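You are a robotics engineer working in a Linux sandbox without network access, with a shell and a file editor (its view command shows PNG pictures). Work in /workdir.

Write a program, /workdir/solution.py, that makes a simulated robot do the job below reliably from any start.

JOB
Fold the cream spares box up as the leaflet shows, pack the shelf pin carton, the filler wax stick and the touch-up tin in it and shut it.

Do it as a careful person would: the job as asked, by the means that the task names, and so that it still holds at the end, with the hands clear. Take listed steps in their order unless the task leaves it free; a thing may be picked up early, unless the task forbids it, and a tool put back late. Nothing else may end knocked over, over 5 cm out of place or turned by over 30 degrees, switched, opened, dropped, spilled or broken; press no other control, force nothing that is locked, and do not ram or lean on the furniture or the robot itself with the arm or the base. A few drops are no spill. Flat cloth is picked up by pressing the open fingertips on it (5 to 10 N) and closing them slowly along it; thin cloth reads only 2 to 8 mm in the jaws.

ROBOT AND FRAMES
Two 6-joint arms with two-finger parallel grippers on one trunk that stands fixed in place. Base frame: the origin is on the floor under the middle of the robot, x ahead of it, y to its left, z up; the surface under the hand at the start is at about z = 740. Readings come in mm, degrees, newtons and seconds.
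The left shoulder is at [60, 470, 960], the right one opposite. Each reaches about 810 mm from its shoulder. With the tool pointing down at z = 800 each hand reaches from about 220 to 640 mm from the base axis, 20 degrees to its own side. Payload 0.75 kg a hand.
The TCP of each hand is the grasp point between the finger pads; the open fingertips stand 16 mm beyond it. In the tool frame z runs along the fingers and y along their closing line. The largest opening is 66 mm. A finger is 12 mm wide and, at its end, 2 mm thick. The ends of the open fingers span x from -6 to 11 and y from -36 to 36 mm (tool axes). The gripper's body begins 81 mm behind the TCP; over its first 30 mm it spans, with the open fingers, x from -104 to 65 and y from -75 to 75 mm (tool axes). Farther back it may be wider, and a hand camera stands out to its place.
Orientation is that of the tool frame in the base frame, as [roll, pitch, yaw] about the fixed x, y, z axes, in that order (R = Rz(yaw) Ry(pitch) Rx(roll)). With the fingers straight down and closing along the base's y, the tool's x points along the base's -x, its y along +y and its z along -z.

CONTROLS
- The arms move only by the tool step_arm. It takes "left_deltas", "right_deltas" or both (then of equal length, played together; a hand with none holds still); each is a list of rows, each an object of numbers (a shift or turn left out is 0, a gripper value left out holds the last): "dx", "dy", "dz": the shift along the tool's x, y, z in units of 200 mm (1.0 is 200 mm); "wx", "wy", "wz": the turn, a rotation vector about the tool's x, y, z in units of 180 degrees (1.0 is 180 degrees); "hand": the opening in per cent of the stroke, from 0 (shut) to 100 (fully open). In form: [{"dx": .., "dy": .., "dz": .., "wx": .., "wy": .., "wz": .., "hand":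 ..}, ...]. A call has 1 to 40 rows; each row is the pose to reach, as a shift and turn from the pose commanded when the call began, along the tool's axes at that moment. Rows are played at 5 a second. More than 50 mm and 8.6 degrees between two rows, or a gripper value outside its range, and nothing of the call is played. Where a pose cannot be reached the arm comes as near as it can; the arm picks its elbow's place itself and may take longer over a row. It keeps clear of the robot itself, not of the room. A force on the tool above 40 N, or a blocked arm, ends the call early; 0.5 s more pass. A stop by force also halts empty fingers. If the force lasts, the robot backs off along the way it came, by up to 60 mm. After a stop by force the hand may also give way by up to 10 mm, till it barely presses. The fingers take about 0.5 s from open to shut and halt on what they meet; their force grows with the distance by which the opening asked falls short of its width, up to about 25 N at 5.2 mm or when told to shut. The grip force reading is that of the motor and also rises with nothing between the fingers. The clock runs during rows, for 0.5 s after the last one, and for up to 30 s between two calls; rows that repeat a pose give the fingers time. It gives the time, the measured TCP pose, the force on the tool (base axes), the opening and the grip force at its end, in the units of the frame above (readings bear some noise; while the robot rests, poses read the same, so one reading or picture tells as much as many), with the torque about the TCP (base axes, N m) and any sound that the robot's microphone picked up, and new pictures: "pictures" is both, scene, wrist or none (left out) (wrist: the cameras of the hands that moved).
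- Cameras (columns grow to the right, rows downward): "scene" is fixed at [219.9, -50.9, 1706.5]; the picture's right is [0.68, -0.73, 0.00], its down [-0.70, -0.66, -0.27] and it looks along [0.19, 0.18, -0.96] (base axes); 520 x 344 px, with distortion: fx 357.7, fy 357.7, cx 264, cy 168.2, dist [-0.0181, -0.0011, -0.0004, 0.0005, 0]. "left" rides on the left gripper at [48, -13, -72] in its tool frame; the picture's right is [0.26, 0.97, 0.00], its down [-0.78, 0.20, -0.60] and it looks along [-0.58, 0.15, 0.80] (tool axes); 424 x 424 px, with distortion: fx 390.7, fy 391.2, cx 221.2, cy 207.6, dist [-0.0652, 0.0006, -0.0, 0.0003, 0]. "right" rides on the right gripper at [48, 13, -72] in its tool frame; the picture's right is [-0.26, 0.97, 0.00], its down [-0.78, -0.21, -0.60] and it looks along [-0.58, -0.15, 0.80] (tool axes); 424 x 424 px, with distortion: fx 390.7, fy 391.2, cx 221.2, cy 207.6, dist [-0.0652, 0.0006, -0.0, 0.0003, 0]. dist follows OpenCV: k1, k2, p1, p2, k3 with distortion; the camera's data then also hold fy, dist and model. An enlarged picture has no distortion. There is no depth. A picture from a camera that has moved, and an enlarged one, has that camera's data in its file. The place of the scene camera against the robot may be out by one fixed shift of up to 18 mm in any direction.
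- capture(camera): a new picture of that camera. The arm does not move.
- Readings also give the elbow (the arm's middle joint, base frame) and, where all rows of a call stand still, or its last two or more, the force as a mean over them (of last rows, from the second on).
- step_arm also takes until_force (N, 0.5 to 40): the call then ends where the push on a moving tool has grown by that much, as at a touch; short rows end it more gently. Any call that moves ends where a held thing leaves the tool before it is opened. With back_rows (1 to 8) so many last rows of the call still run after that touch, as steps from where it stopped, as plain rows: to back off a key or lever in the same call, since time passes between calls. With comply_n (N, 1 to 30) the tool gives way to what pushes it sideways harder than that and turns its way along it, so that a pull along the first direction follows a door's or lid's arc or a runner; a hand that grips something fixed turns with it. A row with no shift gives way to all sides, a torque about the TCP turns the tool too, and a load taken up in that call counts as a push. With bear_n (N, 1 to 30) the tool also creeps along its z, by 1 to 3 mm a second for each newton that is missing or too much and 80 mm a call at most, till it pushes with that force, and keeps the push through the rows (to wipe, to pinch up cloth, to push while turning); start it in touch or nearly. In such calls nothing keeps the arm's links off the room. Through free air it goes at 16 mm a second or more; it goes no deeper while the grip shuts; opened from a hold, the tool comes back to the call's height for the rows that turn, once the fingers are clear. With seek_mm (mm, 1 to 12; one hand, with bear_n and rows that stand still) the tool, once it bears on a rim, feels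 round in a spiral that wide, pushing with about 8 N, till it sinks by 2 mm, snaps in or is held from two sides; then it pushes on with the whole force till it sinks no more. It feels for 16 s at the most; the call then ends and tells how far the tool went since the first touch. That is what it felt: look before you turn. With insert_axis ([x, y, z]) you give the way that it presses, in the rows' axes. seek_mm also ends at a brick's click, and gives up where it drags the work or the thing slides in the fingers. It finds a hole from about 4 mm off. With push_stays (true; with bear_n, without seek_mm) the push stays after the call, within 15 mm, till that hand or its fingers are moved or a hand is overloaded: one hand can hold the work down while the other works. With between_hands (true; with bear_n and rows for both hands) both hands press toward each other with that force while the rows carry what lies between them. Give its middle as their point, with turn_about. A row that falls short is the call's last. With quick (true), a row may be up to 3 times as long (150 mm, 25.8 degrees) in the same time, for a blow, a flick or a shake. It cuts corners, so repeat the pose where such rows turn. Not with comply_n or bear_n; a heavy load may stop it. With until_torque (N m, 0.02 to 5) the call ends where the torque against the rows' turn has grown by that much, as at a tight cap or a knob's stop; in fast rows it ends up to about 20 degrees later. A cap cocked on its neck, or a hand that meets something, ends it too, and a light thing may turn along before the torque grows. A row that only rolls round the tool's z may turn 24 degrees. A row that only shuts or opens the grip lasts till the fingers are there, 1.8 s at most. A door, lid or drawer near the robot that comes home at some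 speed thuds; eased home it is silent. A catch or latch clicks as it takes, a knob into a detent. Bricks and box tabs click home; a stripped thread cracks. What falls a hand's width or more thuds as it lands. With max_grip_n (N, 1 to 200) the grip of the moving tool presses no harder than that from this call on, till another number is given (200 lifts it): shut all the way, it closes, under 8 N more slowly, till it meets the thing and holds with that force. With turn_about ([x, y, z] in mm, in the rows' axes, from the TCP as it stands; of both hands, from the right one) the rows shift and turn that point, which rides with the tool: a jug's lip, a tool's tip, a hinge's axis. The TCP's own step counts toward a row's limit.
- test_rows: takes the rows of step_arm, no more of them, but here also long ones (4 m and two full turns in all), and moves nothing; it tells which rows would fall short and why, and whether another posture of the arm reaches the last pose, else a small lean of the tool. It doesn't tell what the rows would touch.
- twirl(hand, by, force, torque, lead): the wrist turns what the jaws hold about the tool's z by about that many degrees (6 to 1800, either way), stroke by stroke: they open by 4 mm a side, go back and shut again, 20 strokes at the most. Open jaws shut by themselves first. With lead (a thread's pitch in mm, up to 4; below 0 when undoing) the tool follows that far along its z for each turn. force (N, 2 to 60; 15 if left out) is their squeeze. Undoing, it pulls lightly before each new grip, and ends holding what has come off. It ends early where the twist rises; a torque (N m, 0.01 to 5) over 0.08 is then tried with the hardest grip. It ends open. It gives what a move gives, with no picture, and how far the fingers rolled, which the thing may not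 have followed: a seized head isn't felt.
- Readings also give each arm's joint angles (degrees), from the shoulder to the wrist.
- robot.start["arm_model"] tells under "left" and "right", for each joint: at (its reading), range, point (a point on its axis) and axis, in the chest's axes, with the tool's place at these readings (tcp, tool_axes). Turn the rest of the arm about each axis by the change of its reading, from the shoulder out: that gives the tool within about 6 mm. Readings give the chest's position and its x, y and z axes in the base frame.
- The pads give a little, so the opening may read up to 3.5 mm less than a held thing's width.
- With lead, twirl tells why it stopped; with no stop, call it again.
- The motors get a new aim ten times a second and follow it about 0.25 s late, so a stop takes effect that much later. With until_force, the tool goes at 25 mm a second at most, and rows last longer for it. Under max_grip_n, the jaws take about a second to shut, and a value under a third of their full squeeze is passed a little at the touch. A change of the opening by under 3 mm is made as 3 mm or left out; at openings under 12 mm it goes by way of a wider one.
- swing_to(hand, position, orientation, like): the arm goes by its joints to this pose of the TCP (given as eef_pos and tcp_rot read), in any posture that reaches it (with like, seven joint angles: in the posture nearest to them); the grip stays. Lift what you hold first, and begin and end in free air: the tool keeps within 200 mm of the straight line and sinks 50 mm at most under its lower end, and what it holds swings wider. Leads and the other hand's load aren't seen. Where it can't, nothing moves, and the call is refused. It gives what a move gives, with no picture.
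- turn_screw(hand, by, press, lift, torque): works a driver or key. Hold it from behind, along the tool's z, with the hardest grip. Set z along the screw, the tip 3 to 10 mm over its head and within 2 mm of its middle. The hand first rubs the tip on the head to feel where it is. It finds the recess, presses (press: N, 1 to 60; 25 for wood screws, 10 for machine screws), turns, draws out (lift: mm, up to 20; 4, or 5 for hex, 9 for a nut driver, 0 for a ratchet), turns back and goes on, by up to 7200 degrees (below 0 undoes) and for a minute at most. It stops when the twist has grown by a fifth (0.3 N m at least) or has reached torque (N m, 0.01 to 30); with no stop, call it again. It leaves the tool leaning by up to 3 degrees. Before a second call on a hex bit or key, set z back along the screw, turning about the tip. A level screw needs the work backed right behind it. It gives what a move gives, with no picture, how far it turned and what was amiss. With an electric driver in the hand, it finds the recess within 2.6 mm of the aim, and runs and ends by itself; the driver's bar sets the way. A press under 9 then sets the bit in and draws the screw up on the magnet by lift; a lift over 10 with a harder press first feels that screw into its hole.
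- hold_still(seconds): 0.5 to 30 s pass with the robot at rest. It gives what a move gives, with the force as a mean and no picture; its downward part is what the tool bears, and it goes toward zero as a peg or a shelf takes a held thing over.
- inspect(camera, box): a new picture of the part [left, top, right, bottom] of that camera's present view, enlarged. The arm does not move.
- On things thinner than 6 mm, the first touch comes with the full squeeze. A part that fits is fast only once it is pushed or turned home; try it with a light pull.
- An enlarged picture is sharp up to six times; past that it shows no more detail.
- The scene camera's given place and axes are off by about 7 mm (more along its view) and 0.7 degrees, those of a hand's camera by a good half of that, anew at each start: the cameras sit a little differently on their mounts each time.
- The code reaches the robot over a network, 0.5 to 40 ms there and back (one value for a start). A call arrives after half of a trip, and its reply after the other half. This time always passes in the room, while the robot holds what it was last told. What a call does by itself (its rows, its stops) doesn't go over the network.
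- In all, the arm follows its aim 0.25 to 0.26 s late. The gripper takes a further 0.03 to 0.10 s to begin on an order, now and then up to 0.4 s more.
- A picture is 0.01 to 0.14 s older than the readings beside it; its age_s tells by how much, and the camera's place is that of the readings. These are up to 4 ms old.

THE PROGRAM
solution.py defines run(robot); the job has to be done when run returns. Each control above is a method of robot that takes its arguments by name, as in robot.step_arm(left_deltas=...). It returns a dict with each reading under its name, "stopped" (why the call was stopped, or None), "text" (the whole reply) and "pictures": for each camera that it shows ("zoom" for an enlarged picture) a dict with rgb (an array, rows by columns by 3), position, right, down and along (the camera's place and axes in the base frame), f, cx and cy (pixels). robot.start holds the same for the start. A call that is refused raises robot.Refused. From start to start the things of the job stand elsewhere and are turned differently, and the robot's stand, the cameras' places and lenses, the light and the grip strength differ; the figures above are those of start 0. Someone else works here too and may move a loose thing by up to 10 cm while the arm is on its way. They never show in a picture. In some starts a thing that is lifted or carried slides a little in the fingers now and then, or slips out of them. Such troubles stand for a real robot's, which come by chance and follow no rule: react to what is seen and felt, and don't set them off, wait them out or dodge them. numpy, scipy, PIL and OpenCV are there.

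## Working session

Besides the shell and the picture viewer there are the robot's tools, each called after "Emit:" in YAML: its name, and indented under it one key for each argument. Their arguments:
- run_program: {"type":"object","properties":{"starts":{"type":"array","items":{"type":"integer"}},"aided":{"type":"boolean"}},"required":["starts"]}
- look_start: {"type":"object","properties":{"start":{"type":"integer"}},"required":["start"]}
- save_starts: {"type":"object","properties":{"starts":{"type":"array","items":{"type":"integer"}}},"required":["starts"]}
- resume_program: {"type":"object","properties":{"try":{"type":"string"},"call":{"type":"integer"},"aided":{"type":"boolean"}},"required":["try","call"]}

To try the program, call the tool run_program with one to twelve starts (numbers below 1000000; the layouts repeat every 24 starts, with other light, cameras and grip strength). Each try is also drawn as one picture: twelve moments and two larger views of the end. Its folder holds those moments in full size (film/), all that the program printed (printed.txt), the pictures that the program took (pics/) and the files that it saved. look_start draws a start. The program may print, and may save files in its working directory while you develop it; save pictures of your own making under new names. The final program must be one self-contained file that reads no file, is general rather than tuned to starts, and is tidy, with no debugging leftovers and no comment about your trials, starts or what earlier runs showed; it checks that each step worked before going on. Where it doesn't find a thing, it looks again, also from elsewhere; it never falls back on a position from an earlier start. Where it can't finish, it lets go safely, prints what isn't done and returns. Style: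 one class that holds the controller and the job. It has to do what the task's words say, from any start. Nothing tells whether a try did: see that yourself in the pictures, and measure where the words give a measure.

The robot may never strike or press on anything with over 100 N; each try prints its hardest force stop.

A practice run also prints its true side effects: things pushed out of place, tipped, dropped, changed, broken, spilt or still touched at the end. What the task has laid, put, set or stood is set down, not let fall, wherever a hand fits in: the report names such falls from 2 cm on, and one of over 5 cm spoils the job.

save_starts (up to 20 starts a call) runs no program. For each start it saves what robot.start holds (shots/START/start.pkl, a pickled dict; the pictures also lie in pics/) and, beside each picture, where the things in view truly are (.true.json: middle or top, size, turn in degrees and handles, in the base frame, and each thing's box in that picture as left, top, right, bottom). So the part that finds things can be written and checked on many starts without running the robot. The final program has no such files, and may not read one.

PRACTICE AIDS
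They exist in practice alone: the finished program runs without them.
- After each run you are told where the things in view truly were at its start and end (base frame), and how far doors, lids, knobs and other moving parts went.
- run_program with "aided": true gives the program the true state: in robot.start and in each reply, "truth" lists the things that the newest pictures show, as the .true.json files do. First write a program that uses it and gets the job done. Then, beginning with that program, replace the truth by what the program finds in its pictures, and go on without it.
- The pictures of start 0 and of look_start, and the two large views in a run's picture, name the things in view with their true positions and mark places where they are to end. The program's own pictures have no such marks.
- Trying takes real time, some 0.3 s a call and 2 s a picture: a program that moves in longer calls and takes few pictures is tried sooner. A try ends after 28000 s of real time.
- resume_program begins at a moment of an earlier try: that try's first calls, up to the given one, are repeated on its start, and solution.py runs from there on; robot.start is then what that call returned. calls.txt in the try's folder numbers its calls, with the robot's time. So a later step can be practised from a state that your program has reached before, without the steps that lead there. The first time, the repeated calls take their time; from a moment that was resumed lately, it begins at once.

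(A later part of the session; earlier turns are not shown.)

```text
truly, at the start (base frame, mm): cream spares box middle [297.0, -77.0, 741.0], turned -63.0 degrees; shelf pin carton middle [399.0, 189.0, 749.0], turned 141.0 degrees; cream spares box inside top [300.0, -75.0, 743.0], turned -63.0 degrees; filler wax stick middle [425.0, 324.0, 748.0], turned 144.0 degrees; touch-up tin middle [286.0, -371.0, 750.0], turned -156.0 degrees; cream spares box left back ear middle [319.0, 62.0, 741.0], turned to 0.0 degrees (shut 90.0, open 0.0); cream spares box left lid wing middle [399.0, 92.0, 741.0], turned to 0.0 degrees (shut 90.0, open 0.0); cream spares box right outer wall middle [353.0, -187.0, 741.0], turned to -0.0 degrees (shut 90.0, open 0.0); cream spares box right wall top middle [368.0, -217.0, 741.0], turned to 0.0 degrees (shut 90.0, open 0.0); cream spares box right front ear middle [274.0, -216.0, 741.0], turned to -0.0 degrees (shut 90.0, open 0.0); cream spares box left outer wall middle [240.0, 34.0, 741.0], turned to -0.0 degrees (shut 90.0, open 0.0); cream spares box left wall top middle [225.0, 64.0, 741.0], turned to 0.0 degrees (shut 90.0, open 0.0); cream spares box left inner wall middle [210.0, 93.0, 741.0], turned to 0.0 degrees (shut 90.0, open 0.0); cream spares box right back ear middle [422.0, -140.0, 741.0], turned to 0.0 degrees (shut 90.0, open 0.0); cream spares box front wall middle [222.0, -115.0, 741.0], turned to 0.0 degrees (shut 90.0, open 0.0); cream spares box right inner wall middle [383.0, -247.0, 741.0], turned to 0.0 degrees (shut 90.0, open 0.0)
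truly, at the end (base frame, mm): cream spares box left wall top middle [358.0, 89.0, 803.0], turned to 87.5 degrees (shut 90.0, open 0.0); cream spares box right wall top middle [351.0, -91.0, 803.0], turned to 89.0 degrees (shut 90.0, open 0.0); cream spares box left outer wall middle [358.0, 93.0, 772.0], turned to 89.6 degrees (shut 90.0, open 0.0); cream spares box right outer wall middle [351.0, -94.0, 772.0], turned to 89.6 degrees (shut 90.0, open 0.0); cream spares box left inner wall middle [358.0, 86.0, 773.0], turned to 91.8 degrees (shut 90.0, open 0.0); cream spares box left lid wing middle [359.0, 80.0, 778.0], turned to 92.2 degrees (shut 90.0, open 0.0); cream spares box right inner wall middle [351.0, -87.0, 773.0], turned to 90.4 degrees (shut 90.0, open 0.0); cream spares box right lid wing middle [353.0, -82.0, 778.0], turned to 91.7 degrees (shut 90.0, open 0.0); cream spares box right front ear middle [321.0, -89.0, 771.0], turned to 90.0 degrees (shut 90.0, open 0.0); cream spares box lid middle [355.0, -1.0, 800.0], turned to 91.5 degrees (shut 90.0, open 0.0); cream spares box back wall middle [408.0, -3.0, 772.0], turned to 91.1 degrees (shut 90.0, open 0.0); cream spares box front wall middle [300.0, 1.0, 772.0], turned to 89.3 degrees (shut 90.0, open 0.0); cream spares box tuck flap middle [303.0, 1.0, 771.0], turned to 88.1 degrees (shut 90.0, open 0.0)
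truly, parts that move: cream spares box left back ear turns from 90 (shut) to 0 (open) degrees: 0 at the start, 0 to 172 on the way, 89.5 at the end; cream spares box left lid wing turns from 90 (shut) to 0 (open) degrees: 0 at the start, 0 to 155.4 on the way, 92.2 at the end; cream spares box right outer wall turns from 90 (shut) to 0 (open) degrees: -0 at the start, -0.1 to 90.4 on the way, 89.6 at the end; cream spares box right wall top turns from 90 (shut) to 0 (open) degrees: 0 at the start, 0 to 98.1 on the way, 89 at the end; cream spares box right front ear turns from 90 (shut) to 0 (open) degrees: -0 at the start, -26.9 to 160.9 on the way, 90 at the end; cream spares box left outer wall turns from 90 (shut) to 0 (open) degrees: -0 at the start, -0 to 91.7 on the way, 89.6 at the end; cream spares box left wall top turns from 90 (shut) to 0 (open) degrees: 0 at the start, 0 to 91.6 on the way, 87.5 at the end; cream spares box left inner wall turns from 90 (shut) to 0 (open) degrees: 0 at the start, 0 to 106.4 on the way, 91.8 at the end
The box is folded, packed and shut.

start 477308: the program ran to its end; ended at 1376 s after 925 calls; force stops 0; side effects: none; picture: runs/101_start477308/film.png
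truly, at the start (base frame, mm): cream spares box middle [246.0, 10.0, 741.0], turned -118.0 degrees; shelf pin carton middle [506.0, 189.0, 749.0], turned 130.0 degrees; cream spares box inside top [250.0, 8.0, 743.0], turned -118.0 degrees; filler wax stick middle [452.0, 386.0, 748.0], turned 103.0 degrees; touch-up tin middle [384.0, -285.0, 750.0], turned -67.0 degrees; cream spares box left inner wall middle [336.0, 179.0, 741.0], turned to 0.0 degrees (shut 90.0, open 0.0); cream spares box left wall top middle [321.0, 149.0, 741.0], turned to 0.0 degrees (shut 90.0, open 0.0); cream spares box right lid wing middle [346.0, -161.0, 741.0], turned to 0.0 degrees (shut 90.0, open 0.0); cream spares box left outer wall middle [305.0, 119.0, 741.0], turned to -0.0 degrees (shut 90.0, open 0.0); cream spares box right back ear middle [267.0, -129.0, 741.0], turned to 0.0 degrees (shut 90.0, open 0.0); cream spares box lid middle [394.0, -69.0, 741.0], turned to -0.0 degrees (shut 90.0, open 0.0); cream spares box back wall middle [321.0, -30.0, 741.0], turned to -0.0 degrees (shut 90.0, open 0.0); cream spares box left front ear middle [226.0, 149.0, 741.0], turned to -0.0 degrees (shut 90.0, open 0.0); cream spares box left back ear middle [373.0, 71.0, 741.0], turned to 0.0 degrees (shut 90.0, open 0.0); cream spares box tuck flap middle [464.0, -106.0, 741.0], turned to -0.0 degrees (shut 90.0, open 0.0); cream spares box right outer wall middle [188.0, -100.0, 741.0], turned to -0.0 degrees (shut 90.0, open 0.0)
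truly, at the end (base frame, mm): cream spares box middle [342.0, 2.0, 741.0], turned -94.0 degrees; cream spares box left wall top middle [349.0, 92.0, 803.0], turned to 87.8 degrees (shut 90.0, open 0.0); cream spares box right wall top middle [335.0, -88.0, 803.0], turned to 87.4 degrees (shut 90.0, open 0.0); cream spares box left outer wall middle [349.0, 96.0, 772.0], turned to 89.5 degrees (shut 90.0, open 0.0); cream spares box left inner wall middle [349.0, 88.0, 773.0], turned to 91.6 degrees (shut 90.0, open 0.0); cream spares box left front ear middle [318.0, 94.0, 771.0], turned to 89.5 degrees (shut 90.0, open 0.0); cream spares box left lid wing middle [349.0, 83.0, 778.0], turned to 91.7 degrees (shut 90.0, open 0.0); cream spares box right outer wall middle [335.0, -91.0, 772.0], turned to 89.6 degrees (shut 90.0, open 0.0); cream spares box right inner wall middle [336.0, -84.0, 773.0], turned to 91.9 degrees (shut 90.0, open 0.0); cream spares box right lid wing middle [337.0, -79.0, 778.0], turned to 91.7 degrees (shut 90.0, open 0.0); cream spares box lid middle [343.0, 2.0, 800.0], turned to 91.5 degrees (shut 90.0, open 0.0); cream spares box back wall middle [395.0, -2.0, 772.0], turned to 91.1 degrees (shut 90.0, open 0.0); cream spares box front wall middle [288.0, 6.0, 772.0], turned to 89.3 degrees (shut 90.0, open 0.0); cream spares box tuck flap middle [291.0, 6.0, 771.0], turned to 88.1 degrees (shut 90.0, open 0.0)
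truly, parts that move: cream spares box left inner wall turns from 90 (shut) to 0 (open) degrees: 0 at the start, 0 to 107 on the way, 91.6 at the end; cream spares box left wall top turns from 90 (shut) to 0 (open) degrees: 0 at the start, 0 to 97.9 on the way, 87.8 at the end; cream spares box right lid wing turns from 90 (shut) to 0 (open) degrees: 0 at the start, 0 to 154.5 on the way, 91.7 at the end; cream spares box left outer wall turns from 90 (shut) to 0 (open) degrees: -0 at the start, -0 to 91 on the way, 89.5 at the end; cream spares box right back ear turns from 90 (shut) to 0 (open) degrees: 0 at the start, 0 to 172 on the way, 90 at the end; cream spares box lid turns from 90 (shut) to 0 (open) degrees: -0 at the start, -1.2 to 91.5 on the way, 91.5 at the end; cream spares box back wall turns from 90 (shut) to 0 (open) degrees: -0 at the start, -0 to 91.1 on the way, 91.1 at the end; cream spares box left front ear turns from 90 (shut) to 0 (open) degrees: -0 at the start, -27.9 to 168.7 on the way, 89.5 at the end
The box is folded, packed and shut.

start 477309: the program ran to its end; ended at 1360 s after 924 calls; force stops 0; side effects: none; picture: runs/101_start477309/film.png
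truly, at the start (base frame, mm): cream spares box middle [298.0, 11.0, 741.0], turned -67.0 degrees; shelf pin carton middle [244.0, 342.0, 749.0], turned -59.0 degrees; cream spares box inside top [301.0, 13.0, 743.0], turned -67.0 degrees; filler wax stick middle [484.0, 272.0, 748.0], turned 101.0 degrees; touch-up tin middle [423.0, -237.0, 750.0], turned -69.0 degrees; cream spares box right outer wall middle [346.0, -103.0, 741.0], turned to -0.0 degrees (shut 90.0, open 0.0); cream spares box right back ear middle [418.0, -62.0, 741.0], turned to 0.0 degrees (shut 90.0, open 0.0); cream spares box right wall top middle [359.0, -135.0, 741.0], turned to 0.0 degrees (shut 90.0, open 0.0); cream spares box back wall middle [376.0, 44.0, 741.0], turned to -0.0 degrees (shut 90.0, open 0.0); cream spares box right front ear middle [265.0, -126.0, 741.0], turned to -0.0 degrees (shut 90.0, open 0.0); cream spares box right inner wall middle [371.0, -165.0, 741.0], turned to 0.0 degrees (shut 90.0, open 0.0); cream spares box front wall middle [220.0, -21.0, 741.0], turned to 0.0 degrees (shut 90.0, open 0.0); cream spares box right lid wing middle [493.0, -20.0, 741.0], turned to 0.0 degrees (shut 90.0, open 0.0); cream spares box left lid wing middle [412.0, 172.0, 741.0], turned to 0.0 degrees (shut 90.0, open 0.0); cream spares box lid middle [452.0, 76.0, 741.0], turned to -0.0 degrees (shut 90.0, open 0.0); cream spares box left back ear middle [331.0, 148.0, 741.0], turned to 0.0 degrees (shut 90.0, open 0.0)
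truly, at the end (base frame, mm): cream spares box middle [344.0, 5.0, 741.0], turned -93.0 degrees; cream spares box left wall top middle [348.0, 96.0, 803.0], turned to 87.1 degrees (shut 90.0, open 0.0); cream spares box right wall top middle [340.0, -85.0, 803.0], turned to 87.4 degrees (shut 90.0, open 0.0); cream spares box left outer wall middle [348.0, 99.0, 772.0], turned to 89.6 degrees (shut 90.0, open 0.0); cream spares box left inner wall middle [348.0, 92.0, 773.0], turned to 92.2 degrees (shut 90.0, open 0.0); cream spares box left lid wing middle [349.0, 87.0, 778.0], turned to 92.1 degrees (shut 90.0, open 0.0); cream spares box left front ear middle [317.0, 97.0, 771.0], turned to 89.5 degrees (shut 90.0, open 0.0); cream spares box right outer wall middle [340.0, -88.0, 772.0], turned to 89.6 degrees (shut 90.0, open 0.0); cream spares box right inner wall middle [340.0, -81.0, 773.0], turned to 92.0 degrees (shut 90.0, open 0.0); cream spares box right lid wing middle [341.0, -76.0, 778.0], turned to 91.7 degrees (shut 90.0, open 0.0); cream spares box lid middle [344.0, 5.0, 800.0], turned to 91.5 degrees (shut 90.0, open 0.0); cream spares box back wall middle [397.0, 3.0, 772.0], turned to 91.0 degrees (shut 90.0, open 0.0); cream spares box tuck flap middle [293.0, 8.0, 771.0], turned to 88.1 degrees (shut 90.0, open 0.0); cream spares box front wall middle [290.0, 8.0, 772.0], turned to 89.3 degrees (shut 90.0, open 0.0); leaflet middle [696.0, -52.0, 873.0], turned -85.0 degrees
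truly, parts that move: cream spares box right outer wall turns from 90 (shut) to 0 (open) degrees: -0 at the start, -0 to 90.4 on the way, 89.6 at the end; cream spares box right back ear turns from 90 (shut) to 0 (open) degrees: 0 at the start, 0 to 172 on the way, 90 at the end; cream spares box right wall top turns from 90 (shut) to 0 (open) degrees: 0 at the start, 0 to 98.5 on the way, 87.4 at the end; cream spares box back wall turns from 90 (shut) to 0 (open) degrees: -0 at the start, -0 to 91.1 on the way, 91 at the end; cream spares box right front ear turns from 90 (shut) to 0 (open) degrees: -0 at the start, -28.7 to 167.4 on the way, 90 at the end; cream spares box right inner wall turns from 90 (shut) to 0 (open) degrees: 0 at the start, 0 to 108.4 on the way, 92 at the end; cream spares box front wall turns from 90 (shut) to 0 (open) degrees: 0 at the start, 0 to 147.2 on the way, 89.3 at the end; cream spares box right lid wing turns from 90 (shut) to 0 (open) degrees: 0 at the start, 0 to 154.5 on the way, 91.7 at the end
The box is folded, packed and shut.

start 610: the program ran to its end; ended at 1348 s after 919 calls; force stops 0; side effects: none; picture: runs/101_start610/film.png
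truly, at the start (base frame, mm): cream spares box middle [333.0, 141.0, 741.0], turned -110.0 degrees; shelf pin carton middle [327.0, 438.0, 749.0], turned 164.0 degrees; cream spares box inside top [337.0, 139.0, 743.0], turned -110.0 degrees; filler wax stick middle [455.0, 389.0, 748.0], turned -88.0 degrees; touch-up tin middle [430.0, -120.0, 750.0], turned -75.0 degrees; cream spares box right outer wall middle [290.0, 24.0, 741.0], turned to -0.0 degrees (shut 90.0, open 0.0); cream spares box right wall top middle [279.0, -8.0, 741.0], turned to 0.0 degrees (shut 90.0, open 0.0); cream spares box right inner wall middle [267.0, -39.0, 741.0], turned to 0.0 degrees (shut 90.0, open 0.0); cream spares box right front ear middle [216.0, 63.0, 741.0], turned to -0.0 degrees (shut 90.0, open 0.0); cream spares box right back ear middle [372.0, 5.0, 741.0], turned to 0.0 degrees (shut 90.0, open 0.0); cream spares box front wall middle [254.0, 170.0, 741.0], turned to 0.0 degrees (shut 90.0, open 0.0); cream spares box back wall middle [413.0, 111.0, 741.0], turned to -0.0 degrees (shut 90.0, open 0.0); cream spares box right lid wing middle [455.0, -16.0, 741.0], turned to 0.0 degrees (shut 90.0, open 0.0); cream spares box left inner wall middle [400.0, 320.0, 741.0], turned to 0.0 degrees (shut 90.0, open 0.0); cream spares box lid middle [491.0, 82.0, 741.0], turned to -0.0 degrees (shut 90.0, open 0.0); cream spares box left front ear middle [295.0, 276.0, 741.0], turned to -0.0 degrees (shut 90.0, open 0.0)
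truly, at the end (base frame, mm): cream spares box middle [349.0, 6.0, 741.0], turned -91.0 degrees; cream spares box left wall top middle [350.0, 96.0, 803.0], turned to 86.4 degrees (shut 90.0, open 0.0); cream spares box right wall top middle [348.0, -84.0, 803.0], turned to 90.3 degrees (shut 90.0, open 0.0); cream spares box left outer wall middle [350.0, 99.0, 772.0], turned to 89.6 degrees (shut 90.0, open 0.0); cream spares box right outer wall middle [348.0, -88.0, 772.0], turned to 89.6 degrees (shut 90.0, open 0.0); cream spares box left inner wall middle [350.0, 92.0, 773.0], turned to 92.9 degrees (shut 90.0, open 0.0); cream spares box left lid wing middle [351.0, 87.0, 778.0], turned to 93.0 degrees (shut 90.0, open 0.0); cream spares box left front ear middle [320.0, 96.0, 771.0], turned to 89.5 degrees (shut 90.0, open 0.0); cream spares box right inner wall middle [348.0, -81.0, 772.0], turned to 89.0 degrees (shut 90.0, open 0.0); cream spares box right lid wing middle [349.0, -75.0, 778.0], turned to 91.9 degrees (shut 90.0, open 0.0); cream spares box right front ear middle [317.0, -84.0, 771.0], turned to 89.9 degrees (shut 90.0, open 0.0); cream spares box lid middle [350.0, 6.0, 800.0], turned to 91.5 degrees (shut 90.0, open 0.0); cream spares box back wall middle [402.0, 5.0, 772.0], turned to 91.0 degrees (shut 90.0, open 0.0); cream spares box tuck flap middle [298.0, 6.0, 771.0], turned to 88.1 degrees (shut 90.0, open 0.0); cream spares box front wall middle [295.0, 7.0, 772.0], turned to 89.4 degrees (shut 90.0, open 0.0)
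truly, parts that move: cream spares box right outer wall turns from 90 (shut) to 0 (open) degrees: -0 at the start, -0 to 90.5 on the way, 89.6 at the end; cream spares box right wall top turns from 90 (shut) to 0 (open) degrees: 0 at the start, 0 to 98.7 on the way, 90.3 at the end; cream spares box right inner wall turns from 90 (shut) to 0 (open) degrees: 0 at the start, 0 to 108.2 on the way, 89 at the end; cream spares box right front ear turns from 90 (shut) to 0 (open) degrees: -0 at the start, -24.7 to 163.1 on the way, 89.9 at the end; cream spares box right back ear turns from 90 (shut) to 0 (open) degrees: 0 at the start, 0 to 172 on the way, 90 at the end; cream spares box front wall turns from 90 (shut) to 0 (open) degrees: 0 at the start, 0 to 145.3 on the way, 89.4 at the end; cream spares box back wall turns from 90 (shut) to 0 (open) degrees: -0 at the start, -0 to 91.1 on the way, 91 at the end; cream spares box right lid wing turns from 90 (shut) to 0 (open) degrees: 0 at the start, 0 to 155 on the way, 91.9 at the end
Trouble while trying to pack the shelf pin carton: the thing slipped out of the fingers
The box is folded, packed and shut.
```

```bash
cd /workdir; cat dev/packed.py | head -30; cd dev && python packed.py 101; ls ../runs/101_start610/film | tail -4
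```

```text
import glob,sys
from PIL import Image,ImageDraw
ds=sorted(glob.glob(f'/workdir/runs/{sys.argv[1]}_*')); W=Image.new('RGB',(1200,800))
for k,d in enumerate(ds):
    fs=sorted(glob.glob(d+'/pics/*zoom.png'),key=lambda f:int(f.split('/')[-1].split('_')[0]))
    for j,f in enumerate((fs[-15],fs[-1])):
        i=Image.open(f).convert('RGB'); i=i.crop((88,0,432,344)).resize((200,200),Image.LANCZOS); ImageDraw.Draw(i).text((3,3),d.split('start')[-1],fill=(0,255,0)); W.paste(i,((k%3)*400+j*200,k//3*200))
W.save('/workdir/tmp/a.png')
08_761s.png
09_941s.png
10_1100s.png
11_1348s.png
```

View /workdir/tmp/a.png

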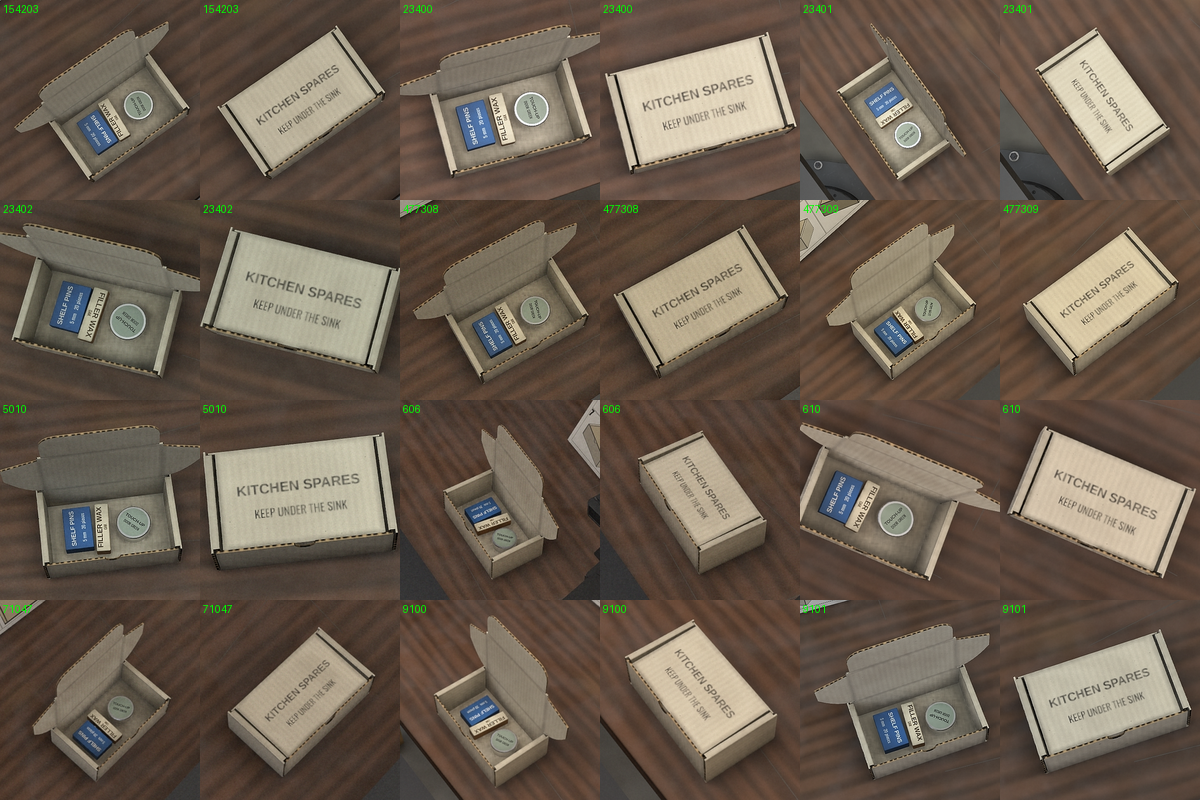

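Emit:
run_program:
  starts: [36008,36009,36011,36012,36013,36014,36015,36016,36017,36019,36022,36023]

```text
start 36008: the program ran to its end; ended at 1442 s after 971 calls; force stops 0; side effects: none; picture: runs/102_start36008/film.png
truly, at the start (base frame, mm): cream spares box middle [316.0, 17.0, 741.0], turned -114.0 degrees; shelf pin carton middle [359.0, 287.0, 749.0], turned -52.0 degrees; cream spares box inside top [320.0, 15.0, 743.0], turned -114.0 degrees; filler wax stick middle [232.0, 305.0, 748.0], turned -169.0 degrees; touch-up tin middle [399.0, -236.0, 750.0], turned -118.0 degrees; cream spares box right back ear middle [345.0, -121.0, 741.0], turned to 0.0 degrees (shut 90.0, open 0.0); cream spares box right outer wall middle [265.0, -96.0, 741.0], turned to -0.0 degrees (shut 90.0, open 0.0); cream spares box back wall middle [394.0, -18.0, 741.0], turned to -0.0 degrees (shut 90.0, open 0.0); cream spares box left inner wall middle [395.0, 191.0, 741.0], turned to 0.0 degrees (shut 90.0, open 0.0); cream spares box left wall top middle [382.0, 161.0, 741.0], turned to 0.0 degrees (shut 90.0, open 0.0); cream spares box right wall top middle [251.0, -127.0, 741.0], turned to 0.0 degrees (shut 90.0, open 0.0); cream spares box right lid wing middle [426.0, -147.0, 741.0], turned to 0.0 degrees (shut 90.0, open 0.0); cream spares box left front ear middle [288.0, 155.0, 741.0], turned to -0.0 degrees (shut 90.0, open 0.0); cream spares box left outer wall middle [368.0, 130.0, 741.0], turned to -0.0 degrees (shut 90.0, open 0.0); cream spares box right inner wall middle [238.0, -157.0, 741.0], turned to 0.0 degrees (shut 90.0, open 0.0); cream spares box lid middle [469.0, -52.0, 741.0], turned to -0.0 degrees (shut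 90.0, open 0.0)
truly, at the end (base frame, mm): cream spares box middle [348.0, 1.0, 741.0], turned -91.0 degrees; cream spares box left wall top middle [351.0, 91.0, 803.0], turned to 86.9 degrees (shut 90.0, open 0.0); cream spares box right wall top middle [346.0, -89.0, 803.0], turned to 87.5 degrees (shut 90.0, open 0.0); cream spares box left outer wall middle [351.0, 95.0, 772.0], turned to 89.6 degrees (shut 90.0, open 0.0); cream spares box right outer wall middle [346.0, -93.0, 772.0], turned to 89.6 degrees (shut 90.0, open 0.0); cream spares box left inner wall middle [351.0, 87.0, 773.0], turned to 92.5 degrees (shut 90.0, open 0.0); cream spares box left lid wing middle [352.0, 82.0, 778.0], turned to 92.7 degrees (shut 90.0, open 0.0); cream spares box left front ear middle [320.0, 92.0, 771.0], turned to 89.5 degrees (shut 90.0, open 0.0); cream spares box right inner wall middle [346.0, -85.0, 773.0], turned to 91.8 degrees (shut 90.0, open 0.0); cream spares box right lid wing middle [347.0, -80.0, 778.0], turned to 91.9 degrees (shut 90.0, open 0.0); cream spares box right front ear middle [316.0, -88.0, 771.0], turned to 90.0 degrees (shut 90.0, open 0.0); cream spares box lid middle [349.0, 1.0, 800.0], turned to 91.5 degrees (shut 90.0, open 0.0); cream spares box back wall middle [402.0, 0.0, 772.0], turned to 91.0 degrees (shut 90.0, open 0.0); cream spares box tuck flap middle [297.0, 2.0, 771.0], turned to 88.1 degrees (shut 90.0, open 0.0); cream spares box front wall middle [294.0, 2.0, 772.0], turned to 89.3 degrees (shut 90.0, open 0.0); leaflet middle [697.0, 124.0, 873.0], turned -90.0 degrees
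truly, parts that move: cream spares box right back ear turns from 90 (shut) to 0 (open) degrees: 0 at the start, 0 to 172 on the way, 90 at the end; cream spares box right outer wall turns from 90 (shut) to 0 (open) degrees: -0 at the start, -0 to 90.4 on the way, 89.6 at the end; cream spares box back wall turns from 90 (shut) to 0 (open) degrees: -0 at the start, -0 to 91.1 on the way, 91 at the end; cream spares box left inner wall turns from 90 (shut) to 0 (open) degrees: 0 at the start, 0 to 109.9 on the way, 92.5 at the end; cream spares box left wall top turns from 90 (shut) to 0 (open) degrees: 0 at the start, 0 to 95.1 on the way, 86.9 at the end; cream spares box right wall top turns from 90 (shut) to 0 (open) degrees: 0 at the start, 0 to 98.4 on the way, 87.5 at the end; cream spares box right lid wing turns from 90 (shut) to 0 (open) degrees: 0 at the start, 0 to 154.8 on the way, 91.9 at the end; cream spares box left front ear turns from 90 (shut) to 0 (open) degrees: -0 at the start, -24.2 to 171.7 on the way, 89.5 at the end
Trouble while trying to move aside the touch-up tin: the thing slipped out of the fingers
The box is folded, packed and shut.

start 36009: the program ran to its end; ended at 1455 s after 997 calls; force stops 0; side effects: none; picture: runs/102_start36009/film.png
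truly, at the start (base frame, mm): cream spares box middle [229.0, 44.0, 741.0], turned -95.0 degrees; shelf pin carton middle [328.0, 294.0, 749.0], turned 118.0 degrees; filler wax stick middle [424.0, 280.0, 748.0], turned 172.0 degrees; touch-up tin middle [448.0, -238.0, 750.0], turned -93.0 degrees; cream spares box right lid wing middle [386.0, -76.0, 741.0], turned to 0.0 degrees (shut 90.0, open 0.0); cream spares box right back ear middle [301.0, -77.0, 741.0], turned to 0.0 degrees (shut 90.0, open 0.0); cream spares box lid middle [395.0, 28.0, 741.0], turned to -0.0 degrees (shut 90.0, open 0.0); cream spares box back wall middle [313.0, 36.0, 741.0], turned to -0.0 degrees (shut 90.0, open 0.0); cream spares box right outer wall middle [217.0, -79.0, 741.0], turned to -0.0 degrees (shut 90.0, open 0.0); cream spares box right wall top middle [214.0, -113.0, 741.0], turned to 0.0 degrees (shut 90.0, open 0.0); cream spares box tuck flap middle [474.0, 21.0, 741.0], turned to -0.0 degrees (shut 90.0, open 0.0); cream spares box right inner wall middle [211.0, -146.0, 741.0], turned to 0.0 degrees (shut 90.0, open 0.0); cream spares box left lid wing middle [406.0, 132.0, 741.0], turned to 0.0 degrees (shut 90.0, open 0.0); cream spares box left back ear middle [322.0, 150.0, 741.0], turned to 0.0 degrees (shut 90.0, open 0.0); cream spares box left inner wall middle [247.0, 234.0, 741.0], turned to 0.0 degrees (shut 90.0, open 0.0); cream spares box left wall top middle [243.0, 201.0, 741.0], turned to 0.0 degrees (shut 90.0, open 0.0)
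truly, at the end (base frame, mm): cream spares box middle [365.0, 6.0, 741.0], turned -100.0 degrees; cream spares box left wall top middle [380.0, 95.0, 803.0], turned to 87.7 degrees (shut 90.0, open 0.0); cream spares box right wall top middle [350.0, -83.0, 803.0], turned to 88.7 degrees (shut 90.0, open 0.0); cream spares box left front ear middle [350.0, 100.0, 771.0], turned to 89.5 degrees (shut 90.0, open 0.0); cream spares box left outer wall middle [381.0, 99.0, 772.0], turned to 89.5 degrees (shut 90.0, open 0.0); cream spares box left inner wall middle [379.0, 92.0, 773.0], turned to 91.6 degrees (shut 90.0, open 0.0); cream spares box left lid wing middle [380.0, 86.0, 778.0], turned to 92.2 degrees (shut 90.0, open 0.0); cream spares box right outer wall middle [349.0, -86.0, 772.0], turned to 89.6 degrees (shut 90.0, open 0.0); cream spares box right inner wall middle [350.0, -79.0, 773.0], turned to 90.6 degrees (shut 90.0, open 0.0); cream spares box right lid wing middle [352.0, -74.0, 778.0], turned to 92.2 degrees (shut 90.0, open 0.0); cream spares box lid middle [365.0, 6.0, 800.0], turned to 91.5 degrees (shut 90.0, open 0.0); cream spares box front wall middle [311.0, 15.0, 772.0], turned to 89.3 degrees (shut 90.0, open 0.0); cream spares box tuck flap middle [314.0, 15.0, 771.0], turned to 88.1 degrees (shut 90.0, open 0.0); cream spares box back wall middle [418.0, -3.0, 772.0], turned to 91.0 degrees (shut 90.0, open 0.0); leaflet middle [669.0, 110.0, 873.0], turned -81.0 degrees
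truly, parts that move: cream spares box right lid wing turns from 90 (shut) to 0 (open) degrees: 0 at the start, 0 to 155.4 on the way, 92.2 at the end; cream spares box right back ear turns from 90 (shut) to 0 (open) degrees: 0 at the start, -0.1 to 172 on the way, 90 at the end; cream spares box lid turns from 90 (shut) to 0 (open) degrees: -0 at the start, -1.5 to 91.5 on the way, 91.5 at the end; cream spares box back wall turns from 90 (shut) to 0 (open) degrees: -0 at the start, -0 to 91.1 on the way, 91 at the end; cream spares box right outer wall turns from 90 (shut) to 0 (open) degrees: -0 at the start, -0 to 90.4 on the way, 89.6 at the end; cream spares box right wall top turns from 90 (shut) to 0 (open) degrees: 0 at the start, 0 to 98.2 on the way, 88.7 at the end; cream spares box tuck flap turns from 90 (shut) to 0 (open) degrees: -0 at the start, -0.1 to 109.5 on the way, 88.1 at the end; cream spares box right inner wall turns from 90 (shut) to 0 (open) degrees: 0 at the start, 0 to 107.8 on the way, 90.6 at the end
The box is folded, packed and shut.

start 36011: the program ran to its end; ended at 1407 s after 958 calls; force stops 0; side effects: none; picture: runs/102_start36011/film.png
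truly, at the start (base frame, mm): cream spares box middle [324.0, -60.0, 741.0], turned -121.0 degrees; shelf pin carton middle [341.0, 224.0, 749.0], turned 48.0 degrees; cream spares box inside top [327.0, -62.0, 743.0], turned -121.0 degrees; filler wax stick middle [536.0, 196.0, 748.0], turned -148.0 degrees; touch-up tin middle [240.0, -386.0, 750.0], turned -81.0 degrees; cream spares box left inner wall middle [422.0, 104.0, 741.0], turned to 0.0 degrees (shut 90.0, open 0.0); cream spares box left wall top middle [405.0, 76.0, 741.0], turned to 0.0 degrees (shut 90.0, open 0.0); cream spares box left outer wall middle [387.0, 47.0, 741.0], turned to -0.0 degrees (shut 90.0, open 0.0); cream spares box left front ear middle [311.0, 80.0, 741.0], turned to -0.0 degrees (shut 90.0, open 0.0); cream spares box left back ear middle [453.0, -5.0, 741.0], turned to 0.0 degrees (shut 90.0, open 0.0); cream spares box right back ear middle [337.0, -200.0, 741.0], turned to 0.0 degrees (shut 90.0, open 0.0); cream spares box right outer wall middle [260.0, -166.0, 741.0], turned to -0.0 degrees (shut 90.0, open 0.0); cream spares box back wall middle [396.0, -103.0, 741.0], turned to -0.0 degrees (shut 90.0, open 0.0); cream spares box right wall top middle [243.0, -195.0, 741.0], turned to 0.0 degrees (shut 90.0, open 0.0); cream spares box front wall middle [251.0, -17.0, 741.0], turned to 0.0 degrees (shut 90.0, open 0.0); cream spares box right lid wing middle [414.0, -236.0, 741.0], turned to 0.0 degrees (shut 90.0, open 0.0)
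truly, at the end (base frame, mm): cream spares box middle [352.0, 4.0, 741.0], turned -91.0 degrees; cream spares box left wall top middle [354.0, 94.0, 803.0], turned to 87.8 degrees (shut 90.0, open 0.0); cream spares box right wall top middle [350.0, -86.0, 803.0], turned to 88.6 degrees (shut 90.0, open 0.0); cream spares box left outer wall middle [354.0, 98.0, 772.0], turned to 89.5 degrees (shut 90.0, open 0.0); cream spares box left inner wall middle [354.0, 91.0, 773.0], turned to 91.6 degrees (shut 90.0, open 0.0); cream spares box left lid wing middle [355.0, 86.0, 778.0], turned to 91.6 degrees (shut 90.0, open 0.0); cream spares box left front ear middle [323.0, 95.0, 771.0], turned to 89.5 degrees (shut 90.0, open 0.0); cream spares box right outer wall middle [350.0, -89.0, 772.0], turned to 89.6 degrees (shut 90.0, open 0.0); cream spares box right inner wall middle [350.0, -82.0, 773.0], turned to 90.8 degrees (shut 90.0, open 0.0); cream spares box right lid wing middle [351.0, -77.0, 778.0], turned to 92.3 degrees (shut 90.0, open 0.0); cream spares box lid middle [352.0, 4.0, 800.0], turned to 91.5 degrees (shut 90.0, open 0.0); cream spares box back wall middle [405.0, 3.0, 772.0], turned to 91.0 degrees (shut 90.0, open 0.0); cream spares box tuck flap middle [301.0, 5.0, 771.0], turned to 88.1 degrees (shut 90.0, open 0.0); cream spares box front wall middle [298.0, 5.0, 772.0], turned to 89.3 degrees (shut 90.0, open 0.0); leaflet middle [688.0, -92.0, 873.0], turned -93.0 degrees
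truly, parts that move: cream spares box left inner wall turns from 90 (shut) to 0 (open) degrees: 0 at the start, 0 to 106 on the way, 91.6 at the end; cream spares box left wall top turns from 90 (shut) to 0 (open) degrees: 0 at the start, 0 to 98.4 on the way, 87.8 at the end; cream spares box left outer wall turns from 90 (shut) to 0 (open) degrees: -0 at the start, -0.1 to 90.8 on the way, 89.5 at the end; cream spares box left front ear turns from 90 (shut) to 0 (open) degrees: -0 at the start, -27.9 to 168.8 on the way, 89.5 at the end; cream spares box left back ear turns from 90 (shut) to 0 (open) degrees: 0 at the start, 0 to 172 on the way, 89.5 at the end; cream spares box right back ear turns from 90 (shut) to 0 (open) degrees: 0 at the start, -0.1 to 172 on the way, 90 at the end; cream spares box right outer wall turns from 90 (shut) to 0 (open) degrees: -0 at the start, -0 to 90.5 on the way, 89.6 at the end; cream spares box back wall turns from 90 (shut) to 0 (open) degrees: -0 at the start, -0 to 91.1 on the way, 91 at the end
The box is folded, packed and shut.

start 36012: the program ran to its end; ended at 1398 s after 940 calls; force stops 0; side effects: none; picture: runs/102_start36012/film.png
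truly, at the start (base frame, mm): cream spares box middle [302.0, 36.0, 741.0], turned -113.0 degrees; shelf pin carton middle [554.0, 196.0, 749.0], turned 137.0 degrees; cream spares box inside top [306.0, 34.0, 743.0], turned -113.0 degrees; filler wax stick middle [236.0, 247.0, 748.0], turned -5.0 degrees; touch-up tin middle [301.0, -234.0, 750.0], turned 160.0 degrees; cream spares box right back ear middle [333.0, -101.0, 741.0], turned to 0.0 degrees (shut 90.0, open 0.0); cream spares box left inner wall middle [378.0, 212.0, 741.0], turned to 0.0 degrees (shut 90.0, open 0.0); cream spares box left wall top middle [365.0, 181.0, 741.0], turned to 0.0 degrees (shut 90.0, open 0.0); cream spares box back wall middle [380.0, 3.0, 741.0], turned to -0.0 degrees (shut 90.0, open 0.0); cream spares box right lid wing middle [415.0, -126.0, 741.0], turned to 0.0 degrees (shut 90.0, open 0.0); cream spares box left outer wall middle [351.0, 150.0, 741.0], turned to -0.0 degrees (shut 90.0, open 0.0); cream spares box right outer wall middle [253.0, -78.0, 741.0], turned to -0.0 degrees (shut 90.0, open 0.0); cream spares box right wall top middle [240.0, -109.0, 741.0], turned to 0.0 degrees (shut 90.0, open 0.0); cream spares box lid middle [456.0, -30.0, 741.0], turned to -0.0 degrees (shut 90.0, open 0.0); cream spares box left front ear middle [271.0, 173.0, 741.0], turned to -0.0 degrees (shut 90.0, open 0.0); cream spares box left back ear middle [423.0, 108.0, 741.0], turned to 0.0 degrees (shut 90.0, open 0.0)
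truly, at the end (base frame, mm): cream spares box left wall top middle [353.0, 94.0, 803.0], turned to 87.5 degrees (shut 90.0, open 0.0); cream spares box right wall top middle [346.0, -86.0, 803.0], turned to 87.5 degrees (shut 90.0, open 0.0); cream spares box left outer wall middle [353.0, 97.0, 772.0], turned to 89.5 degrees (shut 90.0, open 0.0); cream spares box left inner wall middle [353.0, 90.0, 773.0], turned to 91.8 degrees (shut 90.0, open 0.0); cream spares box left front ear middle [322.0, 95.0, 771.0], turned to 89.5 degrees (shut 90.0, open 0.0); cream spares box right outer wall middle [346.0, -90.0, 772.0], turned to 89.6 degrees (shut 90.0, open 0.0); cream spares box left lid wing middle [354.0, 85.0, 778.0], turned to 92.3 degrees (shut 90.0, open 0.0); cream spares box right inner wall middle [346.0, -83.0, 773.0], turned to 91.8 degrees (shut 90.0, open 0.0); cream spares box right lid wing middle [347.0, -78.0, 778.0], turned to 91.6 degrees (shut 90.0, open 0.0); cream spares box right front ear middle [315.0, -85.0, 771.0], turned to 90.0 degrees (shut 90.0, open 0.0); cream spares box lid middle [350.0, 4.0, 800.0], turned to 91.5 degrees (shut 90.0, open 0.0); cream spares box back wall middle [403.0, 2.0, 772.0], turned to 91.1 degrees (shut 90.0, open 0.0); cream spares box front wall middle [295.0, 6.0, 772.0], turned to 89.3 degrees (shut 90.0, open 0.0); cream spares box tuck flap middle [298.0, 6.0, 771.0], turned to 88.1 degrees (shut 90.0, open 0.0)
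truly, parts that move: cream spares box right back ear turns from 90 (shut) to 0 (open) degrees: 0 at the start, 0 to 172 on the way, 90.1 at the end; cream spares box left inner wall turns from 90 (shut) to 0 (open) degrees: 0 at the start, 0 to 109.2 on the way, 91.8 at the end; cream spares box left wall top turns from 90 (shut) to 0 (open) degrees: 0 at the start, 0 to 94.4 on the way, 87.5 at the end; cream spares box back wall turns from 90 (shut) to 0 (open) degrees: -0 at the start, -0 to 91.1 on the way, 91.1 at the end; cream spares box right lid wing turns from 90 (shut) to 0 (open) degrees: 0 at the start, 0 to 154.3 on the way, 91.6 at the end; cream spares box left outer wall turns from 90 (shut) to 0 (open) degrees: -0 at the start, -0.1 to 91.1 on the way, 89.5 at the end; cream spares box right outer wall turns from 90 (shut) to 0 (open) degrees: -0 at the start, -0 to 90.4 on the way, 89.6 at the end; cream spares box right wall top turns from 90 (shut) to 0 (open) degrees: 0 at the start, 0 to 98 on the way, 87.5 at the end
The box is folded, packed and shut.

start 36013: the program ran to its end; ended at 1394 s after 928 calls; force stops 0; side effects: none; picture: runs/102_start36013/film.png
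truly, at the start (base frame, mm): cream spares box middle [249.0, -5.0, 741.0], turned -103.0 degrees; shelf pin carton middle [398.0, 201.0, 749.0], turned -136.0 degrees; cream spares box inside top [253.0, -6.0, 743.0], turned -103.0 degrees; filler wax stick middle [388.0, 337.0, 748.0], turned 40.0 degrees; touch-up tin middle [356.0, -356.0, 750.0], turned -173.0 degrees; cream spares box right back ear middle [305.0, -134.0, 741.0], turned to 0.0 degrees (shut 90.0, open 0.0); cream spares box right lid wing middle [389.0, -144.0, 741.0], turned to 0.0 degrees (shut 90.0, open 0.0); cream spares box back wall middle [331.0, -24.0, 741.0], turned to -0.0 degrees (shut 90.0, open 0.0); cream spares box lid middle [412.0, -42.0, 741.0], turned to -0.0 degrees (shut 90.0, open 0.0); cream spares box right outer wall middle [221.0, -126.0, 741.0], turned to -0.0 degrees (shut 90.0, open 0.0); cream spares box right wall top middle [214.0, -159.0, 741.0], turned to 0.0 degrees (shut 90.0, open 0.0); cream spares box left inner wall middle [291.0, 181.0, 741.0], turned to 0.0 degrees (shut 90.0, open 0.0); cream spares box left wall top middle [284.0, 149.0, 741.0], turned to 0.0 degrees (shut 90.0, open 0.0); cream spares box right inner wall middle [207.0, -192.0, 741.0], turned to 0.0 degrees (shut 90.0, open 0.0); cream spares box left outer wall middle [276.0, 116.0, 741.0], turned to -0.0 degrees (shut 90.0, open 0.0); cream spares box left back ear middle [355.0, 87.0, 741.0], turned to 0.0 degrees (shut 90.0, open 0.0)
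truly, at the end (base frame, mm): cream spares box middle [359.0, 0.0, 741.0], turned -93.0 degrees; cream spares box left wall top middle [363.0, 90.0, 803.0], turned to 86.7 degrees (shut 90.0, open 0.0); cream spares box right wall top middle [355.0, -90.0, 803.0], turned to 86.6 degrees (shut 90.0, open 0.0); cream spares box left outer wall middle [364.0, 94.0, 772.0], turned to 89.6 degrees (shut 90.0, open 0.0); cream spares box left inner wall middle [363.0, 86.0, 773.0], turned to 92.6 degrees (shut 90.0, open 0.0); cream spares box left front ear middle [333.0, 92.0, 771.0], turned to 89.5 degrees (shut 90.0, open 0.0); cream spares box left lid wing middle [364.0, 81.0, 778.0], turned to 92.8 degrees (shut 90.0, open 0.0); cream spares box right outer wall middle [355.0, -93.0, 772.0], turned to 89.6 degrees (shut 90.0, open 0.0); cream spares box right inner wall middle [355.0, -86.0, 773.0], turned to 92.7 degrees (shut 90.0, open 0.0); cream spares box right lid wing middle [357.0, -81.0, 778.0], turned to 92.0 degrees (shut 90.0, open 0.0); cream spares box right front ear middle [325.0, -88.0, 771.0], turned to 90.0 degrees (shut 90.0, open 0.0); cream spares box lid middle [360.0, 0.0, 800.0], turned to 91.5 degrees (shut 90.0, open 0.0); cream spares box back wall middle [413.0, -2.0, 772.0], turned to 91.1 degrees (shut 90.0, open 0.0); cream spares box front wall middle [305.0, 3.0, 772.0], turned to 89.3 degrees (shut 90.0, open 0.0); cream spares box tuck flap middle [308.0, 2.0, 771.0], turned to 88.1 degrees (shut 90.0, open 0.0); leaflet middle [695.0, -151.0, 873.0], turned -89.0 degrees
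truly, parts that move: cream spares box right back ear turns from 90 (shut) to 0 (open) degrees: 0 at the start, 0 to 172 on the way, 90.1 at the end; cream spares box right lid wing turns from 90 (shut) to 0 (open) degrees: 0 at the start, 0 to 154.7 on the way, 92 at the end; cream spares box back wall turns from 90 (shut) to 0 (open) degrees: -0 at the start, -0 to 91.1 on the way, 91.1 at the end; cream spares box lid turns from 90 (shut) to 0 (open) degrees: -0 at the start, -1.2 to 91.5 on the way, 91.5 at the end; cream spares box right outer wall turns from 90 (shut) to 0 (open) degrees: -0 at the start, -0 to 90.5 on the way, 89.6 at the end; cream spares box right wall top turns from 90 (shut) to 0 (open) degrees: 0 at the start, 0 to 98.8 on the way, 86.6 at the end; cream spares box left inner wall turns from 90 (shut) to 0 (open) degrees: 0 at the start, 0 to 109.8 on the way, 92.6 at the end; cream spares box left wall top turns from 90 (shut) to 0 (open) degrees: 0 at the start, 0 to 93.8 on the way, 86.7 at the end
The box is folded, packed and shut.

start 36014: the program ran to its end; ended at 1389 s after 948 calls; force stops 0; side effects: none; picture: runs/102_start36014/film.png
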